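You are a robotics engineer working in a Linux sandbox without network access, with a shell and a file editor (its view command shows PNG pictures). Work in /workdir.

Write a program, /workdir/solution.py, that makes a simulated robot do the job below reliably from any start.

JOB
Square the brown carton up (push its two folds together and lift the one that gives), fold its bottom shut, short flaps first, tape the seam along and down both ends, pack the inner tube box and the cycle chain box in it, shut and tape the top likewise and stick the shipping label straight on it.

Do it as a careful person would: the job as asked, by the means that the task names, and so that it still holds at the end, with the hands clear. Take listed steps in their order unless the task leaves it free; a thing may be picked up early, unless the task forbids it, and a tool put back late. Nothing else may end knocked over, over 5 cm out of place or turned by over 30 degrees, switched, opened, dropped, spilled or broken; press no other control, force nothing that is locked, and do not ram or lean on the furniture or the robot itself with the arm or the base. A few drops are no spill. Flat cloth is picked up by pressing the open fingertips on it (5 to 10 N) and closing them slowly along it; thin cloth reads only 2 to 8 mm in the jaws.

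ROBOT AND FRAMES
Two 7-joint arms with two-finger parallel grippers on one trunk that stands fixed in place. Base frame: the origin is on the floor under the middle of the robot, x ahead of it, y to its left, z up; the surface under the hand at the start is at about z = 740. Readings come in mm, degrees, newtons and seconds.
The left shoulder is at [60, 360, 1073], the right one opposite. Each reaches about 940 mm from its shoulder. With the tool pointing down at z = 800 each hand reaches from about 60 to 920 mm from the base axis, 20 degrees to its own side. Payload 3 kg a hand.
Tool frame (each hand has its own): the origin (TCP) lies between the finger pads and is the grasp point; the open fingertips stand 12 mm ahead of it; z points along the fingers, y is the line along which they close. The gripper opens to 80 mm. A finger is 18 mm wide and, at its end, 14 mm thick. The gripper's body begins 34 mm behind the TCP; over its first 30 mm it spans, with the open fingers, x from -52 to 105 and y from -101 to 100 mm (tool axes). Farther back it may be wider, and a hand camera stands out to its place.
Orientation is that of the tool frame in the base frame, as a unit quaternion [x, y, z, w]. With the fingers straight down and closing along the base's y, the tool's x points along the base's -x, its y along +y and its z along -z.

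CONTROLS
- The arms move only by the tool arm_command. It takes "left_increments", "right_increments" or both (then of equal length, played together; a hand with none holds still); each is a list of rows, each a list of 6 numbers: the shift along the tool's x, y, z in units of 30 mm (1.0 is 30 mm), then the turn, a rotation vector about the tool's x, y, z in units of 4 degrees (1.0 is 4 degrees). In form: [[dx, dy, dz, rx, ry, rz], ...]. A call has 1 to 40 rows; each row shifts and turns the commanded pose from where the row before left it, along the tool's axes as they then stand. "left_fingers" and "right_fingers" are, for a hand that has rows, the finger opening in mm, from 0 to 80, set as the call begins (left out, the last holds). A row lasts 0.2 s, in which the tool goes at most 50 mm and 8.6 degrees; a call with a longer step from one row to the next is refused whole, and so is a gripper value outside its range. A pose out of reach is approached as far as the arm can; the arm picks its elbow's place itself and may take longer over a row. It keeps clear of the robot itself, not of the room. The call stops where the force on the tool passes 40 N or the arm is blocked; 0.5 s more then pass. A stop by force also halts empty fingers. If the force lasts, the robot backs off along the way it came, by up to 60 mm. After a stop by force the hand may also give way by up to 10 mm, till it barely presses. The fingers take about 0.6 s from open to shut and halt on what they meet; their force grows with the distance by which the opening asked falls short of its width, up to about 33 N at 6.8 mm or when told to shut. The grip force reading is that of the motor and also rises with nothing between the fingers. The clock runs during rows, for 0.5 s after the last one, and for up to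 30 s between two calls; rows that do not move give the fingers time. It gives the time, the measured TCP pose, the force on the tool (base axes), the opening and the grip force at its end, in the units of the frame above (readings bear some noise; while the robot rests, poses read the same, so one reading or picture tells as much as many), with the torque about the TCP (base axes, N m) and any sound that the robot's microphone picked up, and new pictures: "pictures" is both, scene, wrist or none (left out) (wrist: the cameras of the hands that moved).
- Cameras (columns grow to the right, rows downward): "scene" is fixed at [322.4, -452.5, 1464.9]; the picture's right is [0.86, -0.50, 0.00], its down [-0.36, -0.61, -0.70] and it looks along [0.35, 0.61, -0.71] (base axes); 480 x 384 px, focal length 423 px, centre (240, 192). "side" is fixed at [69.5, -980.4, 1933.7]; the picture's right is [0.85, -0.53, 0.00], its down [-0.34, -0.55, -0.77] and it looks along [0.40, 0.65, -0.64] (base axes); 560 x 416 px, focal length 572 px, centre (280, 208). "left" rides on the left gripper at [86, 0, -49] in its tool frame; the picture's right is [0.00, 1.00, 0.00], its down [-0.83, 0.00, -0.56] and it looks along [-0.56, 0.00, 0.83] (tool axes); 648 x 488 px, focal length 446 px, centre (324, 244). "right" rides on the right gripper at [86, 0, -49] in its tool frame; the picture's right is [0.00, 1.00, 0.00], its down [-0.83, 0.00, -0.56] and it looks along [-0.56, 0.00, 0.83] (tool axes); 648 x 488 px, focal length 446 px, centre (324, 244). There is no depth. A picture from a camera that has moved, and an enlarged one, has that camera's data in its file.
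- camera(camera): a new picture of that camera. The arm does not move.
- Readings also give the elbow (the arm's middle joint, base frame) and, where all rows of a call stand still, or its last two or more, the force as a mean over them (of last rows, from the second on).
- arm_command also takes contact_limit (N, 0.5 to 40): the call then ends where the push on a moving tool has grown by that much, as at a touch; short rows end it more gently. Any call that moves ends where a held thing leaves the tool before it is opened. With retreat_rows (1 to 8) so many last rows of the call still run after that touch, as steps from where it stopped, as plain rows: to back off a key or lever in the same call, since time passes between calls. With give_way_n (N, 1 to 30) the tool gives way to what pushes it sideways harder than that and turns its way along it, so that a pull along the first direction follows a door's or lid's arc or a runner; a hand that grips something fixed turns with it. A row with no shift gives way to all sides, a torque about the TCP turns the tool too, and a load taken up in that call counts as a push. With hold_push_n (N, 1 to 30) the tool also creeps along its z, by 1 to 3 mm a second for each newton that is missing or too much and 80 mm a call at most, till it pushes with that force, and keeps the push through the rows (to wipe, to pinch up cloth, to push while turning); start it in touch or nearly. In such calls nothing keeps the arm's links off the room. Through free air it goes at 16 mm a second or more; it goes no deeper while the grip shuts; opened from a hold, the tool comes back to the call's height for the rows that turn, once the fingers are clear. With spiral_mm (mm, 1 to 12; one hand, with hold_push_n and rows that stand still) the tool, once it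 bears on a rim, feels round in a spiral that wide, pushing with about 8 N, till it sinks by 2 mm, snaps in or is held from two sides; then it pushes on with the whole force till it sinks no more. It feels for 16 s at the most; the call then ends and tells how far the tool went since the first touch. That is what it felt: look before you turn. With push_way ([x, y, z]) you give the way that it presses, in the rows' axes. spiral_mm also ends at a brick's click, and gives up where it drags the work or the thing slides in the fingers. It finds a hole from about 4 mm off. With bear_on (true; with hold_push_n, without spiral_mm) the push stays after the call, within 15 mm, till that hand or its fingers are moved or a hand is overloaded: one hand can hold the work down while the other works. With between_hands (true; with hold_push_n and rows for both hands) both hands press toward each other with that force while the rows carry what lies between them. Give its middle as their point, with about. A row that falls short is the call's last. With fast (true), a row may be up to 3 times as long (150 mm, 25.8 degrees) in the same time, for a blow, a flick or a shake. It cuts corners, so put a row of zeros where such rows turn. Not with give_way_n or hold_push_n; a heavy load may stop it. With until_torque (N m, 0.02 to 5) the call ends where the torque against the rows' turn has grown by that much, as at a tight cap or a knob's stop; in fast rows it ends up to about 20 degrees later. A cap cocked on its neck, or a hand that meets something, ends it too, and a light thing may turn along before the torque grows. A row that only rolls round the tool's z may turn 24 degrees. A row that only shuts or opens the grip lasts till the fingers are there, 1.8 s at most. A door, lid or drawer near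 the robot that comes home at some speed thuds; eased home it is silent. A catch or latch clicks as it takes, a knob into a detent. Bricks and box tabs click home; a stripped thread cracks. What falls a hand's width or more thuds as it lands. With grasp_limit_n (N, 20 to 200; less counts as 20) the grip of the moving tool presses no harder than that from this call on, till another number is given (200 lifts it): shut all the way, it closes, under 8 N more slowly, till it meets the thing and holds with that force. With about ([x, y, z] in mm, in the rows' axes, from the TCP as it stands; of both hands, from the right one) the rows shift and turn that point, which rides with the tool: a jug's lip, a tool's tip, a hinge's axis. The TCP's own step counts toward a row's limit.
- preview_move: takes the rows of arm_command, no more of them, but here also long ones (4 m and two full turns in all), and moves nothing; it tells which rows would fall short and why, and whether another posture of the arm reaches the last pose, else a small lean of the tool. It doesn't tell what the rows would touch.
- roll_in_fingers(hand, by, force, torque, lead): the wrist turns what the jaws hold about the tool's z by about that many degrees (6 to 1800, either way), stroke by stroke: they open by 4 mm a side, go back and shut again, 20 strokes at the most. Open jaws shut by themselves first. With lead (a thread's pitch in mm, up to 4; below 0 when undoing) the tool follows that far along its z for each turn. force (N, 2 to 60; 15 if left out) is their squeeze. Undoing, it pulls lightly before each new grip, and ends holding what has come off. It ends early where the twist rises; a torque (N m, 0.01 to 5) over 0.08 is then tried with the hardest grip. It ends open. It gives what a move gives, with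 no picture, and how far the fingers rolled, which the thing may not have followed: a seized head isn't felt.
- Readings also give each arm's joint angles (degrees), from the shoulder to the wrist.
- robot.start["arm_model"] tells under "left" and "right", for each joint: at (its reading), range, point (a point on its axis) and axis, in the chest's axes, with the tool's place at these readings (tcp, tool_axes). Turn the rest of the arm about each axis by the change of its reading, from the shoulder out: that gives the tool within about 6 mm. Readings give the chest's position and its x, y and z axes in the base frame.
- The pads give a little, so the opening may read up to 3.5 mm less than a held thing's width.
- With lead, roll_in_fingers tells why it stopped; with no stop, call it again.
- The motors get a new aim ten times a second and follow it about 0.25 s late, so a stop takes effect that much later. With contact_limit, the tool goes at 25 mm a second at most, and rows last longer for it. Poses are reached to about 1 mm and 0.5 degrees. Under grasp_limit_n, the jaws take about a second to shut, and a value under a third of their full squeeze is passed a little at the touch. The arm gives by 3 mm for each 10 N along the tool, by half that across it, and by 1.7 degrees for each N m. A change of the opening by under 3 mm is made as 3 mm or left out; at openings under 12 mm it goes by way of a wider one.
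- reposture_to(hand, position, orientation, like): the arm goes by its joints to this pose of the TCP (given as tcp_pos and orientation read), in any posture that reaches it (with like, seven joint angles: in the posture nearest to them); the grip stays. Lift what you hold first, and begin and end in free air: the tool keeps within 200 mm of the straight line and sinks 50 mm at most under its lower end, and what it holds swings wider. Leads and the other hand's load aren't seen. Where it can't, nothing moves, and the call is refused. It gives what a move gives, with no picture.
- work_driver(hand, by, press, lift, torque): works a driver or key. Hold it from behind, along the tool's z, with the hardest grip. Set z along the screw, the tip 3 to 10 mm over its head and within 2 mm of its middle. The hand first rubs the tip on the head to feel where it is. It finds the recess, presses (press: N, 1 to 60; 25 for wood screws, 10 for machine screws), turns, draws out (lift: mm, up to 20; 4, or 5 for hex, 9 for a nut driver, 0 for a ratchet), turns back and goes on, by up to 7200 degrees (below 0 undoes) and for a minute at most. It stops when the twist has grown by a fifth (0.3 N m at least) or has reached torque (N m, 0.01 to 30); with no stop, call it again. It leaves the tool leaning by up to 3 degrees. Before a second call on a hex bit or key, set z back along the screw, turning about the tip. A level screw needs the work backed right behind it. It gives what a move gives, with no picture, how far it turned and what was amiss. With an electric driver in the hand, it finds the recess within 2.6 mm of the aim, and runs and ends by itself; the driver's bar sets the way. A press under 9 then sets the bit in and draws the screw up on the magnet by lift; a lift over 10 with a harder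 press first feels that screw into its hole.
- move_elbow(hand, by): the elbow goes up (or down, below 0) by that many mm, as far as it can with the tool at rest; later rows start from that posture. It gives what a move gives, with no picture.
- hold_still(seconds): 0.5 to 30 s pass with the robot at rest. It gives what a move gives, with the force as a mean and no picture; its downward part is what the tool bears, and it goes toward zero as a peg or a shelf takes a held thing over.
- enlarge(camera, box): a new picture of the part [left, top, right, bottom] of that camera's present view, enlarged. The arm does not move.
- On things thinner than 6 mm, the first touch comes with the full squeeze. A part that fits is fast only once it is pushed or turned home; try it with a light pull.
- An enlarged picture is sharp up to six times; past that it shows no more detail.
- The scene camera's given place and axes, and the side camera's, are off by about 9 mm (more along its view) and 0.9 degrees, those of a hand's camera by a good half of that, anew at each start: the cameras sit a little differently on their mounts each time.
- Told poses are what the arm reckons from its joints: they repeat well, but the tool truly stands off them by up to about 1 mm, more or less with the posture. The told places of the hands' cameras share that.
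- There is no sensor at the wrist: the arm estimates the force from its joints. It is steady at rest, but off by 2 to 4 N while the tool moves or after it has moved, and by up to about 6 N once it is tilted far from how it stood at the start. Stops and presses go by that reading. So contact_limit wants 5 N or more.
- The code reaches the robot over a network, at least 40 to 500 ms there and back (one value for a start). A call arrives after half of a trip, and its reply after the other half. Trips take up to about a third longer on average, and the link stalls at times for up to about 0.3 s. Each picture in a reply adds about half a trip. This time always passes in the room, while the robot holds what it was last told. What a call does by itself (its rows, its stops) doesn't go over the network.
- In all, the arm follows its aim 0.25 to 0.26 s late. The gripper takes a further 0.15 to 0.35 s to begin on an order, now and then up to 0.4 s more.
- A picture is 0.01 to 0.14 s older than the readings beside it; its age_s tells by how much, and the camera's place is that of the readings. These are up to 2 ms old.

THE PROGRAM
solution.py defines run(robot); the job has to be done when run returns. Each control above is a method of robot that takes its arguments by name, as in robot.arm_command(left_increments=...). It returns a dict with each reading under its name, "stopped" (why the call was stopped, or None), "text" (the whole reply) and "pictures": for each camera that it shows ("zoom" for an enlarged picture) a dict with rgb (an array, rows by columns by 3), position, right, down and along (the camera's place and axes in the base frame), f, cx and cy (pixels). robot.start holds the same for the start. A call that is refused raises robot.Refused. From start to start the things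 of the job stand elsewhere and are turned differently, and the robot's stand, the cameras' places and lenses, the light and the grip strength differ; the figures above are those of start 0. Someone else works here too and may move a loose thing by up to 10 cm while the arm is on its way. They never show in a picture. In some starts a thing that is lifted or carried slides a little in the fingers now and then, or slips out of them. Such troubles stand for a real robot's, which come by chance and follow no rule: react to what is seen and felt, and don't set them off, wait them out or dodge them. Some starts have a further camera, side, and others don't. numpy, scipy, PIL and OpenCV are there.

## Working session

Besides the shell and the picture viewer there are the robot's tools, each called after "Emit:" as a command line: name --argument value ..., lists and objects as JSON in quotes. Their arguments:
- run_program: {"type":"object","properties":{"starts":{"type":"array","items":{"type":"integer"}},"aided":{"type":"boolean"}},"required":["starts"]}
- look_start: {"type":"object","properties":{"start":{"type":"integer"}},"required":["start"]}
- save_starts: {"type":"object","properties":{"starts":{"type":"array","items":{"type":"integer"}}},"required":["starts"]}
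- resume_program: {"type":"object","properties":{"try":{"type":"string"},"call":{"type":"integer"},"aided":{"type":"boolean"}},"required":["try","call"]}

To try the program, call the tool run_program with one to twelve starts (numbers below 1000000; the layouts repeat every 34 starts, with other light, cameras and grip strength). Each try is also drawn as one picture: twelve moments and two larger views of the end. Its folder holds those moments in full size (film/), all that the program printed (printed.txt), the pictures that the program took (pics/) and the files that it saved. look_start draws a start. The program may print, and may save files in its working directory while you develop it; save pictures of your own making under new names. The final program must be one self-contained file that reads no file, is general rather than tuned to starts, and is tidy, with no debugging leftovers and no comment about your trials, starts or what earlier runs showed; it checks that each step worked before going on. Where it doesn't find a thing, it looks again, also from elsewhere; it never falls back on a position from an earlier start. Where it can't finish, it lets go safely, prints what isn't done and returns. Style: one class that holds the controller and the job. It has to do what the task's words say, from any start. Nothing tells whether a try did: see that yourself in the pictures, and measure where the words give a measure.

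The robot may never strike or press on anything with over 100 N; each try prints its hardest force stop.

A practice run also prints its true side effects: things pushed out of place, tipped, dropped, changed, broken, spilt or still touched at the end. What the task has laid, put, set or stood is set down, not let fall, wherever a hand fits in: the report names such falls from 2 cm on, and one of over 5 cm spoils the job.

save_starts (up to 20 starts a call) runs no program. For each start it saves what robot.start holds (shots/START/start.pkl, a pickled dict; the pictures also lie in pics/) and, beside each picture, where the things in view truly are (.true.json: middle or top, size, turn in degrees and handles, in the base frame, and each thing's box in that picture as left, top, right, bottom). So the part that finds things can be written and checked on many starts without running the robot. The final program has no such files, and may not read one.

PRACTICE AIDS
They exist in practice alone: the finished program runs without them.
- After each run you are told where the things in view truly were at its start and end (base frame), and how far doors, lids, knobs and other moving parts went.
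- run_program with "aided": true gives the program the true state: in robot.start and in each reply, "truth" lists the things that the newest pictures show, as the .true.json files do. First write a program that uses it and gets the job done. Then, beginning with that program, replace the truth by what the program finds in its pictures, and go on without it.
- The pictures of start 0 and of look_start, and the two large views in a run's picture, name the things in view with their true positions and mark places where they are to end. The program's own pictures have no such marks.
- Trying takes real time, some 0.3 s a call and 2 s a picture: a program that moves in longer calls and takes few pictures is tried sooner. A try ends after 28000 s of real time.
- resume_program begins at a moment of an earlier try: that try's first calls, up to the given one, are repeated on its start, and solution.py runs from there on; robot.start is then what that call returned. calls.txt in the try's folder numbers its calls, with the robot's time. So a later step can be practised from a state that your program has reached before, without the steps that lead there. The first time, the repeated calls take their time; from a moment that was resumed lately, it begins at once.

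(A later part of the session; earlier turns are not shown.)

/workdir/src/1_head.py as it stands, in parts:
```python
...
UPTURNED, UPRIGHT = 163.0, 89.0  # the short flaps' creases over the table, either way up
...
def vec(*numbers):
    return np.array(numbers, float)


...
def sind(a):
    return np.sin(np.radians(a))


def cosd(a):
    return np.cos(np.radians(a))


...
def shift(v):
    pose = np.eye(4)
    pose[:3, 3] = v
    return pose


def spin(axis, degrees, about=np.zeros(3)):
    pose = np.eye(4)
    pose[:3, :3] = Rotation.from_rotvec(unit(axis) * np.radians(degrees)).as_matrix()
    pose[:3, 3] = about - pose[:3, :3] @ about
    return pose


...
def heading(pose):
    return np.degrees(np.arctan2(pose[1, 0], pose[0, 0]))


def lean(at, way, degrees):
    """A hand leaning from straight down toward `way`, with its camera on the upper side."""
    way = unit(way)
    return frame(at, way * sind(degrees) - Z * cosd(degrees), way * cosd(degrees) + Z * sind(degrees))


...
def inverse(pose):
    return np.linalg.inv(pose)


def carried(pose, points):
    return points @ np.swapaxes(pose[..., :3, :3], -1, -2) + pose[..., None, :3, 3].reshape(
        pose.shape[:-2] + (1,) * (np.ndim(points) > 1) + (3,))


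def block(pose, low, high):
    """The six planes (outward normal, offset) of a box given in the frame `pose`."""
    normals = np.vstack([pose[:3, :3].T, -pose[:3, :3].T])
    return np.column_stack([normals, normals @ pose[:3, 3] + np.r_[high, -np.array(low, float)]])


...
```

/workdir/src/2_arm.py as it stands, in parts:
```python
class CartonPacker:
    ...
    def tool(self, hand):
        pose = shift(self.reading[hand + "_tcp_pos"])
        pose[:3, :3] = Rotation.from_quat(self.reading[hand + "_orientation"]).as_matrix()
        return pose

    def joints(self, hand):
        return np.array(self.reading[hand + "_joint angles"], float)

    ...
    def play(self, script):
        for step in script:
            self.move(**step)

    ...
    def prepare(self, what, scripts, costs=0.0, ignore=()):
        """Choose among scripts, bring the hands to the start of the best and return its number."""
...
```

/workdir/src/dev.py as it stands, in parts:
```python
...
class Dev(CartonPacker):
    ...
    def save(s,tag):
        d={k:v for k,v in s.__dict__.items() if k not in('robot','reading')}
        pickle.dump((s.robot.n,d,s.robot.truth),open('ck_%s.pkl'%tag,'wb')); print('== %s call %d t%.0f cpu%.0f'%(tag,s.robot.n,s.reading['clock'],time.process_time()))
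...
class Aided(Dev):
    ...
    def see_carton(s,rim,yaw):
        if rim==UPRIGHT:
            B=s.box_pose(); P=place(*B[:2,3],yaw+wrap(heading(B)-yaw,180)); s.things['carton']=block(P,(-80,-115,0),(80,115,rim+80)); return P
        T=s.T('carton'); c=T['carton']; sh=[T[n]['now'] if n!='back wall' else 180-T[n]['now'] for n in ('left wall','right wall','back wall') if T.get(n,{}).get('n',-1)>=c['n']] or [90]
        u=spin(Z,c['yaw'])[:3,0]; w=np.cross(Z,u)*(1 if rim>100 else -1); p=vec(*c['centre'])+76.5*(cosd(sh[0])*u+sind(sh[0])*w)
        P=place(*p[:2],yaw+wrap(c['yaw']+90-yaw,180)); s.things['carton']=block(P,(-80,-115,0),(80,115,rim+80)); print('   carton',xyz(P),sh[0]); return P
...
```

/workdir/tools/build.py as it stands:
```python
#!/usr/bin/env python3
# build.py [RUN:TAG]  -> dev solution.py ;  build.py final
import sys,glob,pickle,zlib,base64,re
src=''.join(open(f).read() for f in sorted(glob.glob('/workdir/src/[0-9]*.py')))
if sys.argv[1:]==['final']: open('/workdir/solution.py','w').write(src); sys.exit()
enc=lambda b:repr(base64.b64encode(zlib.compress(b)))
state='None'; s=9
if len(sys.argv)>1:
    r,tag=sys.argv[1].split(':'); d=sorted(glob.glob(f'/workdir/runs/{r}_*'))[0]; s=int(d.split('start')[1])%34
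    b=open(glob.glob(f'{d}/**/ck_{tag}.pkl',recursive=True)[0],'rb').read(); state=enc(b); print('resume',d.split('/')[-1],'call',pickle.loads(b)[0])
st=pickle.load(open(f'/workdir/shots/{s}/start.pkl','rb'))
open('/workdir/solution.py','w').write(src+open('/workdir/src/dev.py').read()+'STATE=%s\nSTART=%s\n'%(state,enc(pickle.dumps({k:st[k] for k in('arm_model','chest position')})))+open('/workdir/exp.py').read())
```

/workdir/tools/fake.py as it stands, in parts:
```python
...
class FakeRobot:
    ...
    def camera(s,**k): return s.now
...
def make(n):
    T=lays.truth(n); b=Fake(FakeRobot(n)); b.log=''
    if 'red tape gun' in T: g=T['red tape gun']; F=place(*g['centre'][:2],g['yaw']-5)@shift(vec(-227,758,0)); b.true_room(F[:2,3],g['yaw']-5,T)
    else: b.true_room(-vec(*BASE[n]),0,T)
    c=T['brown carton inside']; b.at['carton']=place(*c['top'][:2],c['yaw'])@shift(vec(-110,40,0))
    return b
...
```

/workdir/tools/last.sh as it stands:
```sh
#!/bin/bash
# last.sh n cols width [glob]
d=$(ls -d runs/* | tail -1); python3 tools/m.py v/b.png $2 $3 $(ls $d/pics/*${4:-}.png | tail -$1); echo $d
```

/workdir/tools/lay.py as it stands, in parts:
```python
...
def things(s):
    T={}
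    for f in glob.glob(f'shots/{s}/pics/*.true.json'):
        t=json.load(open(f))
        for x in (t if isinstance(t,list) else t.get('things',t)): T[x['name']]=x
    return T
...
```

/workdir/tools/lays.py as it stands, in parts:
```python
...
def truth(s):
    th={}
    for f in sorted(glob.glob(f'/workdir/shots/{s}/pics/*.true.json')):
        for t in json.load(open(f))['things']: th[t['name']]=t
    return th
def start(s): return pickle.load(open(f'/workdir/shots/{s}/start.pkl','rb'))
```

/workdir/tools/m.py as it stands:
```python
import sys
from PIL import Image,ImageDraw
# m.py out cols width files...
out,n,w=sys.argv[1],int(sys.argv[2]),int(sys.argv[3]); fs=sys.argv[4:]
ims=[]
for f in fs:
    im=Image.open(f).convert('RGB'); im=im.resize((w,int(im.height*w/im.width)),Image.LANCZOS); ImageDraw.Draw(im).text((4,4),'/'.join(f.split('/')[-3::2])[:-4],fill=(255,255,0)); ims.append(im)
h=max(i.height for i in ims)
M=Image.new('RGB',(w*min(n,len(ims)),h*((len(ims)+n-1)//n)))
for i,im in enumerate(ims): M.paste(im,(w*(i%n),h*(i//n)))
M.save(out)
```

View /workdir/v/b.png

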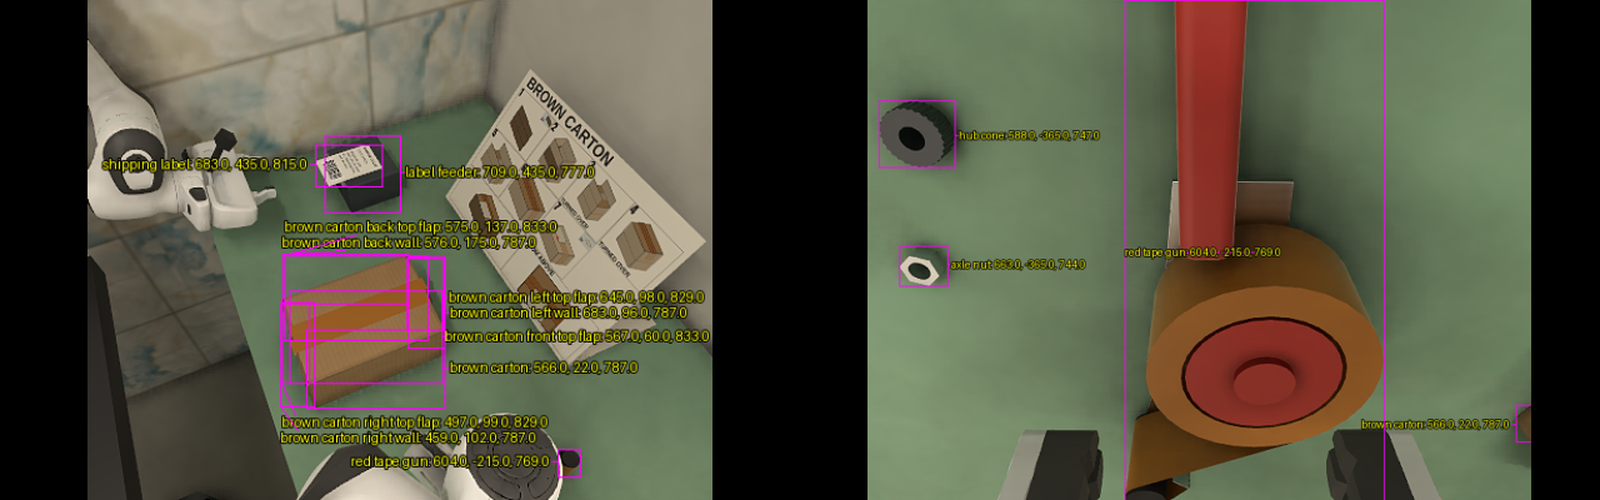

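```bash
cd /workdir && cat > exp.py <<'E'
KIND=Aided
def main(b):
    b.verbose=2
    L=b.at['label']; p=L[:3,3]; u=X
    sc=[[{'right':[lean(vec(700,20,1000),X,a)]}] for a in (50,65)]
    b.prepare('look',sc); b.robot.camera(camera='right')
    opts=[]
    for f in (1,-1):
        g=lean(p-u*(57-7)+Z*3,u,56)@spin(Z,90*f)
        opts.append([{'left':[shift(-40*u+60*Z)@g,shift(-40*u)@g],'fingers':{'left':44},'step':15},{'left':[g],'step':8},{'fingers':{'left':0},'rest':5},{'left':[shift(-50*u+4*Z)@g],'step':6},{'left':[shift(-110*u+15*Z)@g],'step':6},{'left':[shift(-110*u+120*Z)@g],'step':15}])
    sc=opts[b.prepare('label',opts,ignore=('label','table'))]
    b.prepare('look',[[{'right':[lean(vec(x,230,z),Y,a)]}] for x in (600,640) for z in (960,) for a in (80,65)][:4]) if b.busy.add('left') is None else 0
    for i,st in enumerate(sc):
        b.play([st]); b.robot.camera(camera='right'); t=b.robot.truth['shipping label']; print('   ',t['centre'],t['yaw'],t['tilt'],t['size'],t['foot_top_z'],t['n'])
        if i in (1,5): b.robot.camera(camera='left')
    b.save('peeled')
E
python3 tools/build.py 062:taped2
```

```text
resume 062_start9 call 272
```

Emit:
resume_program --try "062_start9" --call 272 --aided true

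```text
start 9: the program ran to its end; ended at 748 s after 20 calls; force stops 0; side effects: spares label is still touched; picture: runs/063_start9/film.png
truly, at the start (base frame, mm): brown carton middle [578.0, 195.0, 742.0], turned -90.0 degrees; inner tube box middle [561.0, 505.0, 764.0], turned -116.0 degrees; brown carton inside top [538.0, 195.0, 818.0], turned -90.0 degrees; cycle chain box middle [463.0, 425.0, 756.0], turned -95.0 degrees; shipping label middle [683.0, 435.0, 815.0], turned -90.0 degrees; brown carton back bottom flap middle [494.0, 45.0, 751.0], turned to 0.0 degrees (shut 90.0, open 0.0); brown carton back wall middle [578.0, 45.0, 751.0], turned to 178.0 degrees (shut 90.0, open 0.0); brown carton front bottom flap middle [494.0, 195.0, 742.0], turned to 0.0 degrees (shut 90.0, open 0.0); brown carton left bottom flap middle [498.0, 230.0, 748.0], turned to 0.0 degrees (shut 90.0, open 0.0); brown carton left wall middle [578.0, 230.0, 748.0], turned to 2.0 degrees (shut 90.0, open 0.0); brown carton back top flap middle [662.0, 45.0, 751.0], turned to 0.0 degrees (shut 90.0, open 0.0); brown carton front top flap middle [662.0, 195.0, 742.0], turned to 0.0 degrees (shut 90.0, open 0.0); red tape gun middle [602.0, -183.0, 769.0], turned 5.0 degrees; brown carton left top flap middle [658.0, 230.0, 748.0], turned to 0.0 degrees (shut 90.0, open 0.0)
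truly, at the end (base frame, mm): brown carton middle [566.0, 22.0, 787.0], turned 179.0 degrees; shipping label middle [566.0, 435.0, 898.0], turned -90.0 degrees; brown carton back top flap middle [575.0, 137.0, 833.0], turned to 90.2 degrees (shut 90.0, open 0.0); brown carton left top flap middle [645.0, 98.0, 829.0], turned to 89.9 degrees (shut 90.0, open 0.0); brown carton right top flap middle [497.0, 99.0, 829.0], turned to 89.9 degrees (shut 90.0, open 0.0); brown carton front top flap middle [567.0, 60.0, 833.0], turned to 90.2 degrees (shut 90.0, open 0.0); brown carton left wall middle [683.0, 96.0, 787.0], turned to 92.4 degrees (shut 90.0, open 0.0); label feeder middle [709.0, 435.0, 777.0], turned -90.0 degrees; carton leaflet middle [947.0, 120.0, 873.0], turned -90.0 degrees
truly, parts that move: brown carton back bottom flap turns from 90 (shut) to 0 (open) degrees: 0 at the start, 0 to 90 on the way, 90 at the end; brown carton back wall turns from 90 (shut) to 0 (open) degrees: 178 at the start, 87.6 to 178 on the way, 87.6 at the end; brown carton front bottom flap turns from 90 (shut) to 0 (open) degrees: 0 at the start, 0 to 90 on the way, 90 at the end; brown carton left bottom flap turns from 90 (shut) to 0 (open) degrees: 0 at the start, 0 to 89.7 on the way, 89.7 at the end; brown carton left wall turns from 90 (shut) to 0 (open) degrees: 2 at the start, 2 to 92.4 on the way, 92.4 at the end; brown carton back top flap turns from 90 (shut) to 0 (open) degrees: 0 at the start, 0 to 90.2 on the way, 90.2 at the end; brown carton front top flap turns from 90 (shut) to 0 (open) degrees: 0 at the start, 0 to 90.2 on the way, 90.2 at the end; brown carton left top flap turns from 90 (shut) to 0 (open) degrees: 0 at the start, 0 to 89.9 on the way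, 89.9 at the end
  look: option 0/2 score 19.1 cpu 0.0 #273
  label: option 0/2 score 2.0 cpu 0.0 #276
  look: option 1/4 score 11.7 cpu 0.1 #278
l[0 1 0] #279 L [593 434 818] F[2 1 1] o44 R [600 230 960] F[ 0 -1 -3] o50 ['rip', 'rip', 'snap']
    [683.0, 435.0, 815.0] -90.0 0 [76.0, 114.0, 0.0] [814.0, 816.0] 280
l[-1  1  0] #281 L [634 434 818] F[ 0 -2  1] o44 R [600 230 960] F[ 0 -1 -2] o50 ['rip', 'rip', 'snap']
    [683.0, 435.0, 815.0] -90.0 0 [76.0, 114.0, 0.0] [814.0, 816.0] 282
 #284 L [633 434 825] F[-1 -2 20] o5 R [599 230 960] F[ 0 -2 -4] o50 ['rip', 'rip', 'snap']
    [683.0, 435.0, 821.0] -90.0 0 [76.0, 114.0, 0.0] [815.0, 826.0] 285
l[ 0  0 -1] #286 L [583 435 823] F[1 0 2] o0 R [600 230 960] F[ 0 -2 -1] o50 ['rip', 'rip', 'snap']
    [636.0, 435.0, 815.0] -90.0 25 [76.0, 114.0, 0.0] [799.0, 830.0] 287
l[ 0  1 -1] #288 L [524 434 834] F[1 0 0] o0 R [600 230 960] F[ 1 -2  0] o50 ['rip', 'rip', 'snap']
    [567.0, 435.0, 793.0] -90.0 46 [76.0, 114.0, 0.0] [754.0, 832.0] 289
l[ 0  0 -1] #290 L [523 435 939] F[ 2  1 -1] o0 R [600 230 960] F[ 1  1 -1] o50 ['rip', 'rip', 'snap']
    [566.0, 435.0, 898.0] -90.0 47 [76.0, 114.0, 0.0] [858.0, 937.0] 291
== peeled call 292 t747 cpu1
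```

```bash
cd /workdir && tools/last.sh 9 3 560
```

```text
runs/063_start9
```

View /workdir/v/b.png

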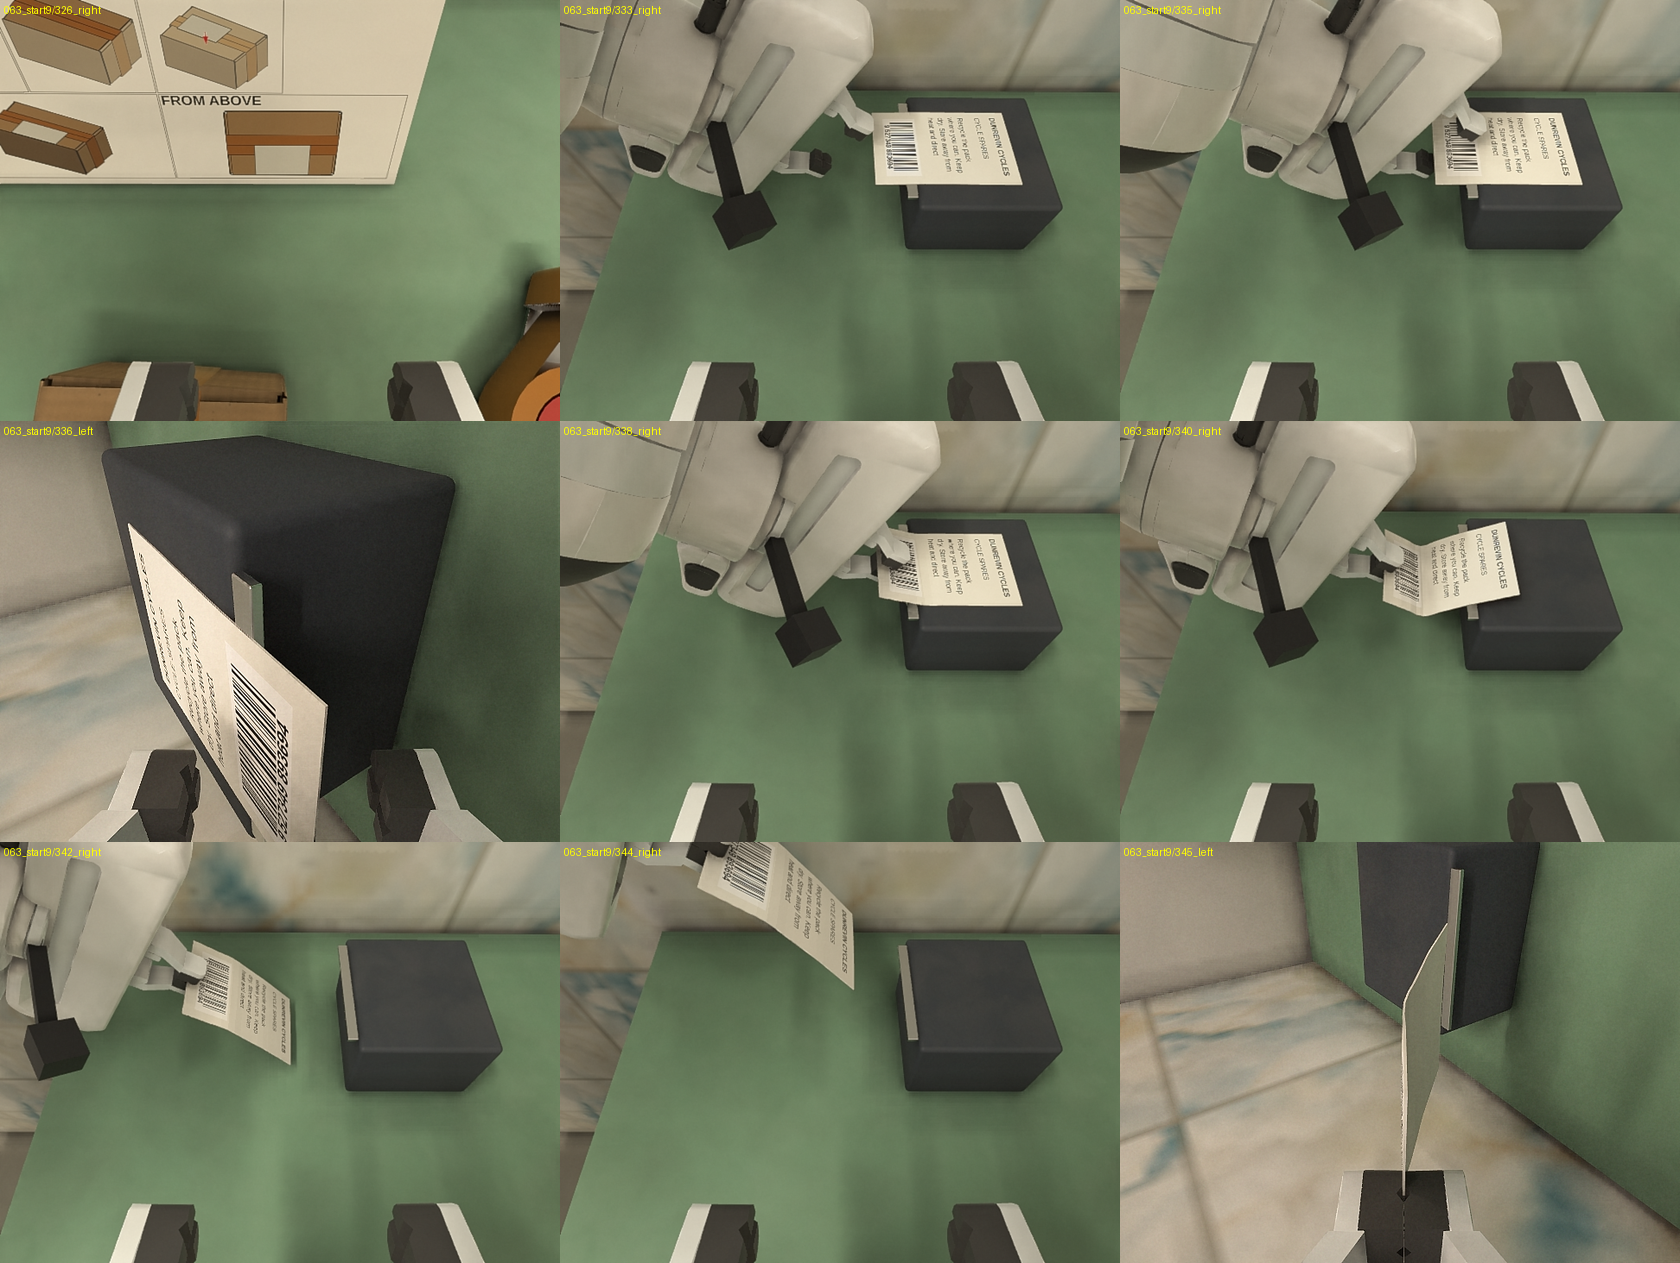

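```bash
cd /workdir
cat > exp.py <<'E'
KIND=Aided
def main(b):
    b.verbose=2; b.busy=set()
    C=b.see_carton(UPRIGHT,90); b.things['carton']=block(C,(-80,-115,0),(80,115,96)); u=-C[:3,1]; p=carried(C,vec(36,0,95)); print(p,u)
    R=b.tool('left'); f=np.sign(R[1,0])
    def g(back,up,ang=56): 
        T=lean(p+u*(57-back)+Z*up,u,ang); return max((T@spin(Z,90),T@spin(Z,-90)),key=lambda t:t[1,0]*f)
    arc=[g(107*cosd(a)-(48-a)/20,107*sind(a),np.interp(a,[12,30],[46,56])) for a in (48,42,36,30,24,18,12)]
    sc=[{'left':[g(72,130),g(72,90)],'step':10},{'left':arc[:3],'step':4},{'left':arc[3:],'step':4},{'fingers':{'left':16},'rest':5},{'left':[g(125,24,46)],'step':4},{'left':[g(160,40,46)],'step':6},{'left':[g(170,120,46)],'step':15}]
    b.prepare('look',[[{'right':[lean(vec(x,-110,z),Y,a)]}] for x in (590,620) for z in (900,930) for a in (85,)]); b.busy={'right'}
    b.prepare('label',[sc],ignore=('carton',))
    for i,st in enumerate(sc):
        b.play([st]); b.robot.camera(camera='right'); t=b.robot.truth['shipping label']; print('   ',t['centre'],t['yaw'],t['tilt'],t['size'],t['foot_top_z'],t['n'],b.sounds[16:])
    b.busy=set(); b.save('labelled')
E
python3 tools/build.py 063:peeled
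```

```text
resume 063_start9 call 292
```

Emit:
resume_program --try "063_start9" --call 292 --aided true

```text
start 9: the program ran to its end; ended at 783 s after 21 calls; force stops 0; side effects: none; picture: runs/064_start9/film.png
truly, at the start (base frame, mm): brown carton middle [578.0, 195.0, 742.0], turned -90.0 degrees; inner tube box middle [561.0, 505.0, 764.0], turned -116.0 degrees; brown carton inside top [538.0, 195.0, 818.0], turned -90.0 degrees; cycle chain box middle [463.0, 425.0, 756.0], turned -95.0 degrees; shipping label middle [683.0, 435.0, 815.0], turned -90.0 degrees; brown carton back bottom flap middle [494.0, 45.0, 751.0], turned to 0.0 degrees (shut 90.0, open 0.0); brown carton back wall middle [578.0, 45.0, 751.0], turned to 178.0 degrees (shut 90.0, open 0.0); brown carton front bottom flap middle [494.0, 195.0, 742.0], turned to 0.0 degrees (shut 90.0, open 0.0); brown carton left bottom flap middle [498.0, 230.0, 748.0], turned to 0.0 degrees (shut 90.0, open 0.0); brown carton left wall middle [578.0, 230.0, 748.0], turned to 2.0 degrees (shut 90.0, open 0.0); brown carton back top flap middle [662.0, 45.0, 751.0], turned to 0.0 degrees (shut 90.0, open 0.0); brown carton front top flap middle [662.0, 195.0, 742.0], turned to 0.0 degrees (shut 90.0, open 0.0); red tape gun middle [602.0, -183.0, 769.0], turned 5.0 degrees; brown carton left top flap middle [658.0, 230.0, 748.0], turned to 0.0 degrees (shut 90.0, open 0.0)
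truly, at the end (base frame, mm): brown carton middle [560.0, 23.0, 787.0], turned 179.0 degrees; shipping label middle [576.0, 136.0, 836.0], turned -91.0 degrees; brown carton right top flap middle [491.0, 99.0, 829.0], turned to 89.9 degrees (shut 90.0, open 0.0); red tape gun middle [604.0, -215.0, 769.0], turned 18.0 degrees; brown carton back top flap middle [568.0, 138.0, 833.0], turned to 90.2 degrees (shut 90.0, open 0.0); brown carton right wall middle [453.0, 101.0, 787.0], turned to 92.4 degrees (shut 90.0, open 0.0); brown carton front top flap middle [561.0, 61.0, 833.0], turned to 90.2 degrees (shut 90.0, open 0.0); brown carton back wall middle [569.0, 176.0, 787.0], turned to 87.6 degrees (shut 90.0, open 0.0); brown carton left top flap middle [638.0, 100.0, 829.0], turned to 89.9 degrees (shut 90.0, open 0.0); brown carton front bottom flap middle [561.0, 61.0, 742.0], turned to 90.0 degrees (shut 90.0, open 0.0); brown carton left wall middle [676.0, 98.0, 787.0], turned to 92.4 degrees (shut 90.0, open 0.0); carton leaflet middle [947.0, 120.0, 873.0], turned -90.0 degrees; label feeder middle [709.0, 435.0, 777.0], turned -90.0 degrees
truly, parts that move: brown carton back bottom flap turns from 90 (shut) to 0 (open) degrees: 0 at the start, 0 to 0 on the way, 0 at the end; brown carton back wall turns from 90 (shut) to 0 (open) degrees: 178 at the start, 87.6 to 178 on the way, 87.6 at the end; brown carton front bottom flap turns from 90 (shut) to 0 (open) degrees: 0 at the start, 0 to 90 on the way, 90 at the end; brown carton left bottom flap turns from 90 (shut) to 0 (open) degrees: 0 at the start, 0 to 0 on the way, 0 at the end; brown carton left wall turns from 90 (shut) to 0 (open) degrees: 2 at the start, 2 to 92.4 on the way, 92.4 at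 the end; brown carton back top flap turns from 90 (shut) to 0 (open) degrees: 0 at the start, 0 to 90.2 on the way, 90.2 at the end; brown carton front top flap turns from 90 (shut) to 0 (open) degrees: 0 at the start, 0 to 90.2 on the way, 90.2 at the end; brown carton left top flap turns from 90 (shut) to 0 (open) degrees: 0 at the start, 0 to 89.9 on the way, 89.9 at the end
   box [571.   98.8 787. ] y [99.9 -3.9 -0. ] z [ -0.  -0. 100.] n 8 rms 1.9
[572.4 134.7 835. ] [ 1. -0. -0.]
  look: option 2/4 score 19.7 cpu 0.0 #295
  label: option 0/1 score 17.3 cpu 0.0 #299
l[0 0 0] #300 L [557 135 924] F[ 0 -1  1] o0 R [ 620 -110  900] F[ 2  0 -2] o50 ['rip', 'rip', 'snap']
    [602.0, 134.0, 884.0] -92.0 46 [76.0, 114.0, 0.0] [845.0, 923.0] 301 []
l[ 0 -1  0] #302 L [544 137 897] F[1 2 2] o0 R [ 620 -110  900] F[ 2  0 -2] o50 ['rip', 'rip', 'snap']
    [595.0, 135.0, 865.0] -92.0 33 [76.0, 114.0, 0.0] [835.0, 895.0] 303 []
l[-1 -1 -3] #304 L [527 137 860] F[ 1  3 11] o1 R [ 620 -110  900] F[ 3  0 -2] o50 ['rip', 'rip', 'snap']
    [583.0, 135.0, 846.0] -92.0 1 [76.0, 114.0, 0.0] [835.0, 858.0] 305 []
 #306 L [529 137 863] F[0 0 0] o16 R [ 620 -110  900] F[ 3  0 -3] o50 ['rip', 'rip', 'snap']
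    [582.0, 135.0, 845.0] -92.0 2 [76.0, 114.0, 0.0] [835.0, 855.0] 307 []
l[-1  0  0] #308 L [506 138 859] F[6 1 3] o16 R [ 620 -110  900] F[ 2  0 -3] o50 ['rip', 'rip', 'snap']
    [576.0, 136.0, 836.0] -91.0 1 [76.0, 114.0, 0.0] [835.0, 837.0] 309 []
l[1 0 0] #310 L [469 139 875] F[2 2 2] o16 R [ 620 -110  900] F[ 2  0 -2] o50 ['rip', 'rip', 'snap']
    [576.0, 136.0, 836.0] -91.0 1 [76.0, 114.0, 0.0] [835.0, 837.0] 311 []
l[1 0 1] #312 L [459 139 954] F[0 0 1] o16 R [ 620 -110  900] F[ 1  0 -3] o50 ['rip', 'rip', 'snap']
    [576.0, 136.0, 836.0] -91.0 1 [76.0, 114.0, 0.0] [835.0, 837.0] 313 []
== labelled call 313 t782 cpu1
```

```bash
cd /workdir && tools/last.sh 6 3 520
```

```text
runs/064_start9
```

View /workdir/v/b.png

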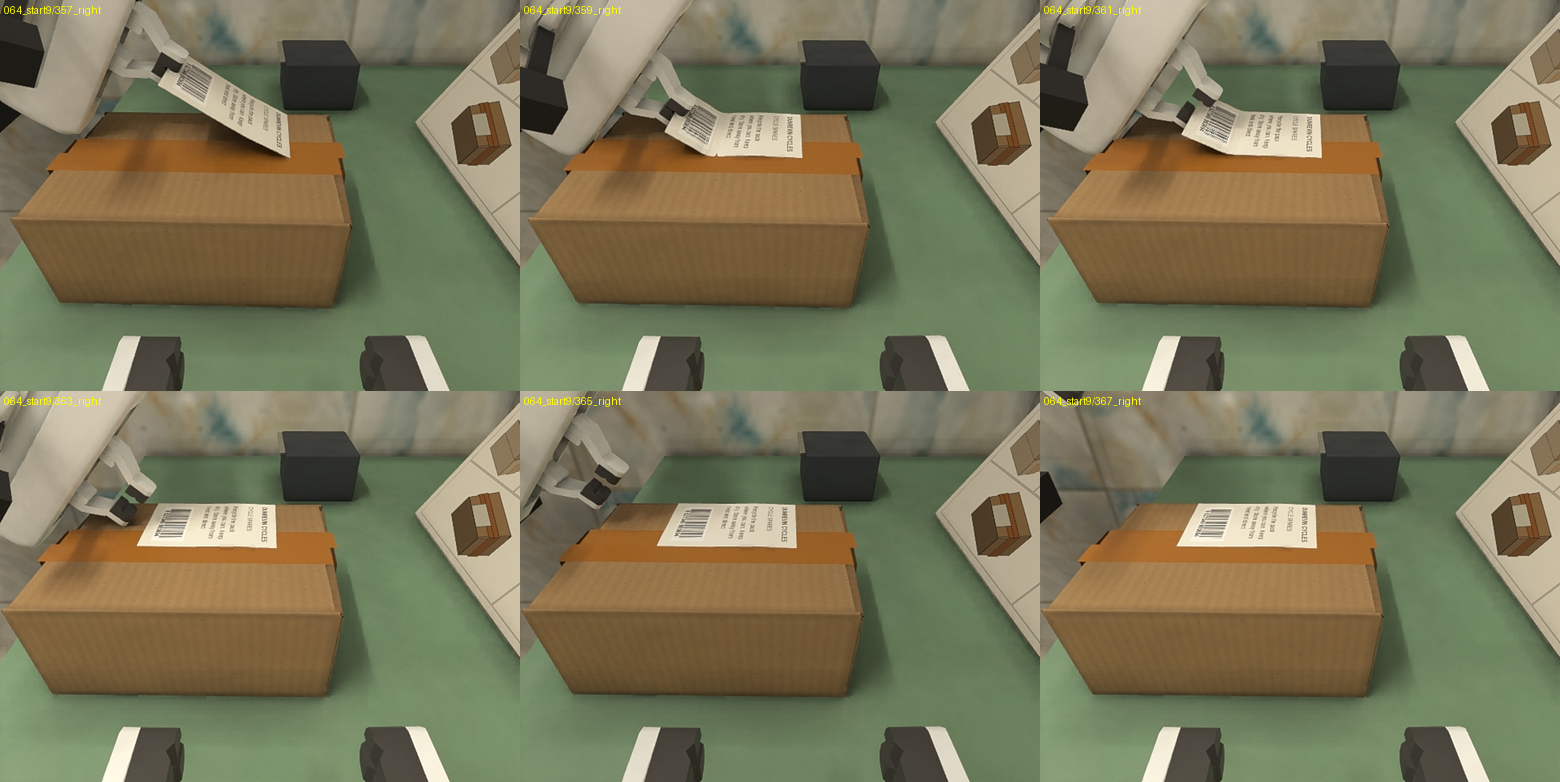

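```bash
cd /workdir
cat tools/lays.py; python3 - <<'E'
import sys; sys.path.insert(0,'tools'); sys.argv=['x','0']
__name__='x'
exec(open('tools/fake.py').read())
for n in range(34):
    b=make(n); I=inverse(b.table); f=lambda p:'(%4.0f,%4.0f,%4.0f)'%tuple(carried(I,p)+vec(0,0,740)); g=lambda P:'(%3.0f,%4.0f|%4.0f)'%(*(I@P)[:2,3],heading(I@P))
    print(n,'L',f(b.tool('left')[:3,3]),'R',f(b.tool('right')[:3,3]),'q7 %4.0f %4.0f'%(b.joints('left')[6],b.joints('right')[6]),'flat',g(b.at['carton']@shift(185*X)),'b',g(b.at['blue']),'o',g(b.at['orange']),'l',g(b.at['label']),'side' in b.robot.start['pictures'])
E
python3 tools/m.py v/b.png 6 300 $(for n in 1 3 5 8 12 17 22 29 32; do echo shots/$n/pics/000_left.png shots/$n/pics/000_right.png; done)
```

```text
# per-layout truth (dev only): table frame, things
import json,glob,pickle,numpy as np
def truth(s):
    th={}
    for f in sorted(glob.glob(f'/workdir/shots/{s}/pics/*.true.json')):
        for t in json.load(open(f))['things']: th[t['name']]=t
    return th
def start(s): return pickle.load(open(f'/workdir/shots/{s}/start.pkl','rb'))
0 L ( -56,-110,1085) R ( 143,-534,1042) q7  -10   36 flat (176,-454| -92) b (191,-134|  52) o ( 83,-196| -99) l (321,-153|-120) True
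1 L ( -21,-103, 986) R ( 204,-502, 991) q7  -11   35 flat (118,-465| -93) b ( 88,-158|  94) o (-17,-139|-106) l (234, -90|-119) True
2 L ( -23,-239,1027) R ( 108,-627, 996) q7    3   34 flat (246,-436| -10) b (240,-130|-110) o (191,-244| 170) l (367,-141|-102) True
3 L (  57,-104,1044) R (  60,-558,1084) q7  -15   42 flat (124,-480| -66) b (126,-161|  27) o (313,-295| -41) l (305,-119|-110) True
4 L ( -49,-120,1059) R ( 106,-520, 984) q7   -3   45 flat (186,-440|-101) b (205,-103| -32) o ( 77,-144| -81) l (330,-147|-104) True
5 L (  53,-112,1017) R (  33,-540,1052) q7  -16   48 flat (224,-485| -83) b ( 98,-177|-158) o ( 70, -58|-148) l (333,-176| -94) True
6 L ( -34,-134, 981) R ( 208,-507,1011) q7   -7   35 flat (247,-446| -81) b (121,-133|  97) o ( 36,-192| -80) l (252, -78| -89) True
7 L (  25,-136,1011) R ( 228,-535,1062) q7   -5   32 flat (203,-455| -90) b (200,-154| -66) o ( 63,-105|-122) l (308,-140| -90) True
8 L (  16,-124,1059) R (  33,-472,1080) q7   -8   50 flat (173,-425| -56) b (179,-137|-139) o ( 19, -97|  60) l (314,-142|-112) True
9 L ( -55,-115,1085) R (  32,-518,1071) q7   -9   50 flat (203,-455| -90) b (186, -70|-116) o ( 88,-150| -95) l (308,-140| -90) True
10 L (  53, -96,1021) R ( -19,-582,1067) q7  -10   39 flat (217,-454|-153) b (172,-133| -89) o ( 98,-165| -93) l (290,-132| -63) True
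11 L ( -48,-171,1007) R (  42,-637,1010) q7   -8   33 flat (183,-510| -64) b (206,-169|  -9) o ( 73,-162|  89) l (325,-112| -94) True
12 L (-192,-232,1085) R ( 204,-554,1057) q7   28   -4 flat (175,-459|-102) b (171,-170| -93) o ( 65,-136| 118) l (324,-165| -71) True
13 L ( 106,-125, 986) R ( 169,-559,1004) q7   -5   33 flat (232,-467| -46) b (209,-170|-136) o ( 77,-179| 102) l (341,-135| -92) True
14 L (-174,-169, 986) R (  39,-603,1059) q7   24    5 flat (253,-415| -80) b (179,-140| -86) o ( 88,-150| -95) l (309,-140| -90) True
15 L (  46,-102, 979) R ( 108,-576,1029) q7  -25   45 flat (148,-476| -71) b (193,-195|-170) o ( 83,-193| -87) l (219, -79| -93) True
16 L ( -27,-122,1074) R (  32,-519,1068) q7  -16   50 flat (222,-436|-124) b (207, -57|-105) o ( 82, -81| 115) l (308,-140| -90) True
17 L ( -50,-125,1060) R ( 342,-539, 983) q7    3   31 flat (271,-432| -86) b (112, -65|   1) o ( 83,-176| -47) l (239, -82| -84) True
18 L ( -18,-191,1018) R ( 138,-524, 978) q7    2   37 flat (193,-476| -87) b (210,-155| 174) o ( 63, -60| -65) l (348,-147| -78) True
19 L (   3,-171,1024) R ( 155,-562,1030) q7   -9   39 flat (203,-455| -90) b (200,-201| -10) o (108, -62|-170) l (308,-140| -90) True
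20 L ( -95,-114,1024) R (  67,-524,1073) q7  -11   37 flat (144,-490| -83) b (219,-200| 107) o (194, -82| 164) l (344,-111|-116) True
21 L (  13,-124,1050) R ( 152,-487,1068) q7   -2   48 flat (232,-476| -75) b (203,-158|  94) o (100,-155| -98) l (306,-142| -75) True
22 L ( -50,-180,1068) R (   8,-572,1031) q7    2   36 flat (219,-460| -93) b (200,-206|-164) o ( 76,-130| -94) l (348,-162| -69) True
23 L ( 104,-108,1044) R ( 175,-489,1051) q7   -7   37 flat (203,-455| -90) b (220,-191| 100) o ( 65,-174|-120) l (308,-140| -90) True
24 L ( -95,-213, 983) R (  86,-543,1014) q7   40   -4 flat (240,-402| -13) b (168,-173| -95) o ( 78, -84|  66) l (267,-156| -96) True
25 L (  91,-102,1085) R ( 258,-487,1005) q7  -21   45 flat (137,-473| -82) b (163, -94| 105) o (113,-212|   4) l (357,-120| -89) True
26 L (   6,-177,1001) R ( 159,-536,1026) q7   -8   41 flat (214,-415| -74) b (253, -96| 124) o (102,-151|  95) l (361,-181| -91) True
27 L (-180,-190,1008) R ( 207,-528, 983) q7   35  -11 flat (271,-435| -82) b (113, -67|-121) o ( 58,-202| 103) l (239,-100| -91) True
28 L (  66,-117,1036) R (  57,-632,1046) q7  -13   35 flat (291,-501|-105) b (110,-239|  94) o ( 97,-376| 101) l (310,-145|-117) True
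29 L (-600, -83,1074) R ( 110,-586, 995) q7  -29    1 flat (209,-488| -60) b ( 78,-190| 168) o ( 80, -72|  38) l (199,-182| -85) True
30 L ( 170,-128, 978) R ( 384,-503, 987) q7   -9   36 flat (232,-439| -17) b (214,-219| -70) o ( 74,-214|  38) l (314,-132| -92) True
31 L (  74, -92,1057) R ( 323,-543,1013) q7  -14   32 flat (204,-440|-124) b (231,-161|  81) o (106,-133|  80) l (336,-106| -85) True
32 L ( -53,-116,1027) R (  10,-531,1085) q7   -9   40 flat (187,-482| -99) b (192,-130|-140) o ( 84,-100| -83) l (328,-100|-116) True
33 L (  -9,-111,1003) R ( 272,-599, 987) q7  -17   29 flat (304,-432| -83) b (189,-165|  92) o ( 66,-175|  58) l (287, -71| -90) True
```

View /workdir/v/b.png

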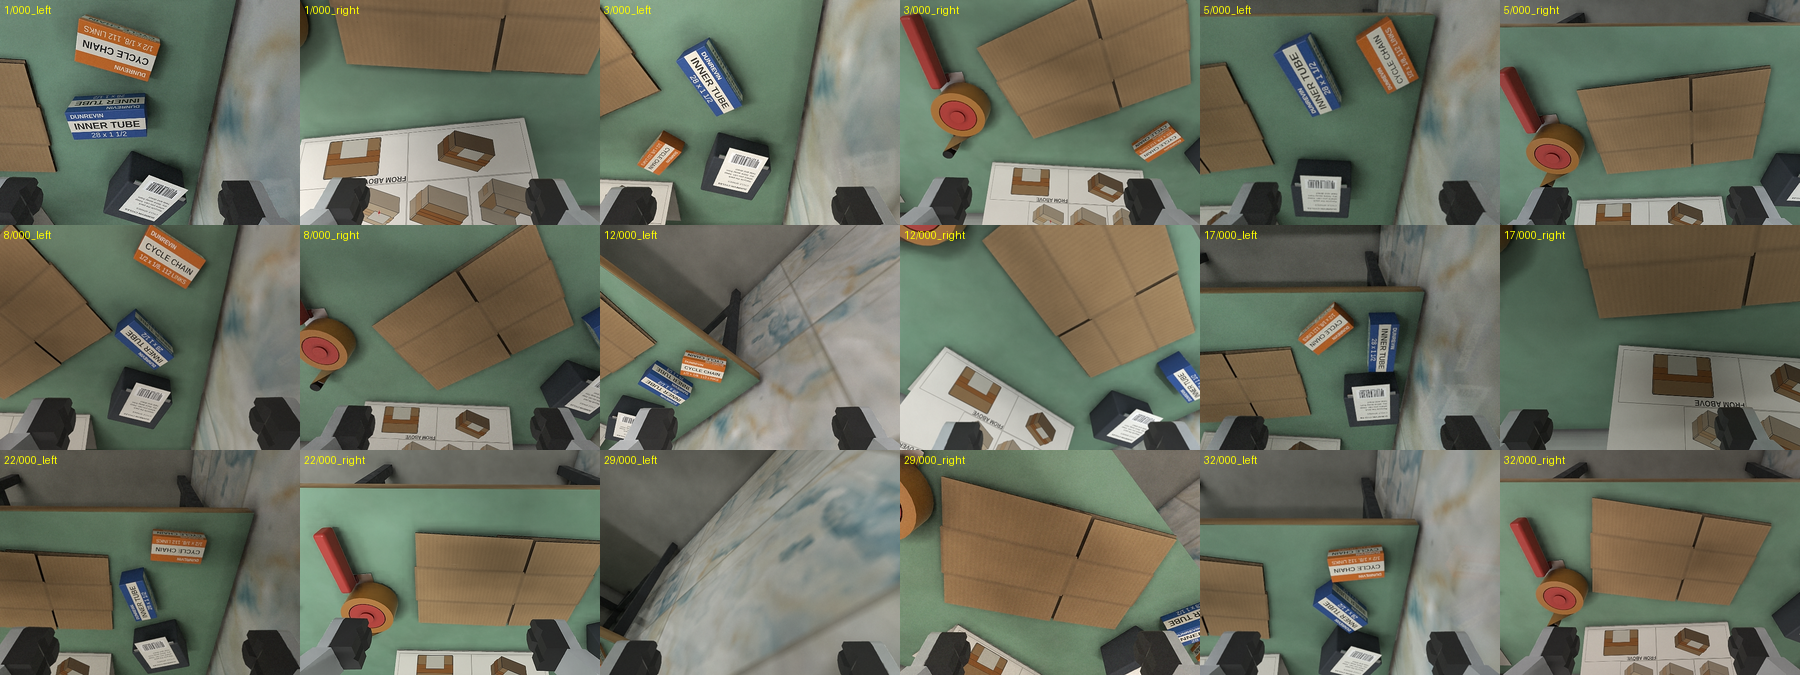

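```bash
cd /workdir && grep -h -A12 '"carton leaflet"\|"label feeder"' shots/*/pics/*.true.json | head -0; python3 - <<'E'
import sys,json,glob; sys.path.insert(0,'tools')
import lays,numpy as np,cv2
from PIL import Image
for n in range(34):
    T=lays.truth(n)
    for k in T:
        if k in('carton leaflet','label feeder') and n<12: print(n,k,T[k])
for f in sorted(glob.glob('runs/06[24]*/pics/*.true.json'))[-1:]: print(f)
H=np.zeros((400,600)); C=np.zeros((400,600,3)); 
for n in range(34):
    s=lays.start(n)
    for h in ('left','right'):
        im=cv2.GaussianBlur(s['pictures'][h]['rgb'].astype(np.float32),(0,0),1)+4; L=np.log(im); g=(2*L[...,1]-L[...,0]-L[...,2])[:400]
        m=g>np.percentile(g,88); ref=np.median(L[:400][m],0); 
        m=np.abs((L-ref)@np.array([1,-1,0]))+np.abs((L-ref)@np.array([0,-1,1]))<0.12; ref=np.median(L[m],0)
        if h=='right' and n%3==0: print(n,np.exp(ref).round(),m.mean().round(2),end='; ')
        if m.mean()<.1 or (n,h)==(29,'left'): continue
        D=L-ref; r=D[...,0]-D[...,1]; b=D[...,2]-D[...,1]
        x=np.clip((r+.8)*250,0,599).astype(int); y=np.clip((1.0-b)*200,0,399).astype(int)
        np.add.at(H,(y,x),1); np.add.at(C,(y,x),im)
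out=C/np.maximum(H,1)[...,None]*np.clip(np.log1p(H)/5,0,1)[...,None]*1.3
out=np.clip(out,0,255).astype(np.uint8); out=cv2.resize(out,None,fx=2,fy=2,interpolation=0)
for r in np.arange(-.6,1.6,.2): cv2.line(out,(int((r+.8)*500),0),(int((r+.8)*500),800),(70,70,70)); cv2.putText(out,'%.1f'%r,(int((r+.8)*500),790),0,.45,(255,255,0))
for b in np.arange(-.8,1,.2): cv2.line(out,(0,int((1-b)*400)),(1200,int((1-b)*400)),(70,70,70)); cv2.putText(out,'%.1f'%b,(0,int((1-b)*400)),0,.45,(255,255,0))
Image.fromarray(out).save('v/b.png')
E
```

```text
1 carton leaflet {'name': 'carton leaflet', 'centre': [879.0, -38.0, 873.0], 'size': [420.0, 193.0, 265.0], 'yaw': -82.0, 'tilt': 0, 'foot_top_z': [740.0, 1005.0], 'box': [319, 160, 456, 335]}
3 label feeder {'name': 'label feeder', 'centre': [754.0, 447.0, 777.0], 'size': [120.0, 118.0, 75.0], 'yaw': -110.0, 'tilt': 0, 'foot_top_z': [740.0, 815.0], 'box': [348, 145, 417, 213]}
5 label feeder {'name': 'label feeder', 'centre': [734.0, 398.0, 777.0], 'size': [120.0, 118.0, 75.0], 'yaw': -94.0, 'tilt': 0, 'foot_top_z': [740.0, 815.0], 'box': [273, 163, 312, 207]}
8 label feeder {'name': 'label feeder', 'centre': [714.0, 373.0, 777.0], 'size': [120.0, 118.0, 75.0], 'yaw': -112.0, 'tilt': 0, 'foot_top_z': [740.0, 815.0], 'box': [251, 172, 289, 212]}
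10 label feeder {'name': 'label feeder', 'centre': [738.0, 405.0, 777.0], 'size': [120.0, 118.0, 75.0], 'yaw': -63.0, 'tilt': 0, 'foot_top_z': [740.0, 815.0], 'box': [364, 160, 422, 224]}
0 [ 83. 104.  88.] 0.38; 3 [ 99. 124. 104.] 0.39; 6 [ 90. 107.  82.] 0.22; 9 [117. 139. 103.] 0.45; 12 [104. 134. 113.] 0.4; 15 [112. 140. 114.] 0.39; 18 [ 89. 108.  91.] 0.26; 21 [ 90. 110.  87.] 0.32; 24 [ 96. 115.  94.] 0.43; 27 [ 94. 114.  98.] 0.37; 30 [77. 92. 74.] 0.28; 33 [102. 128. 111.] 0.36; 
```

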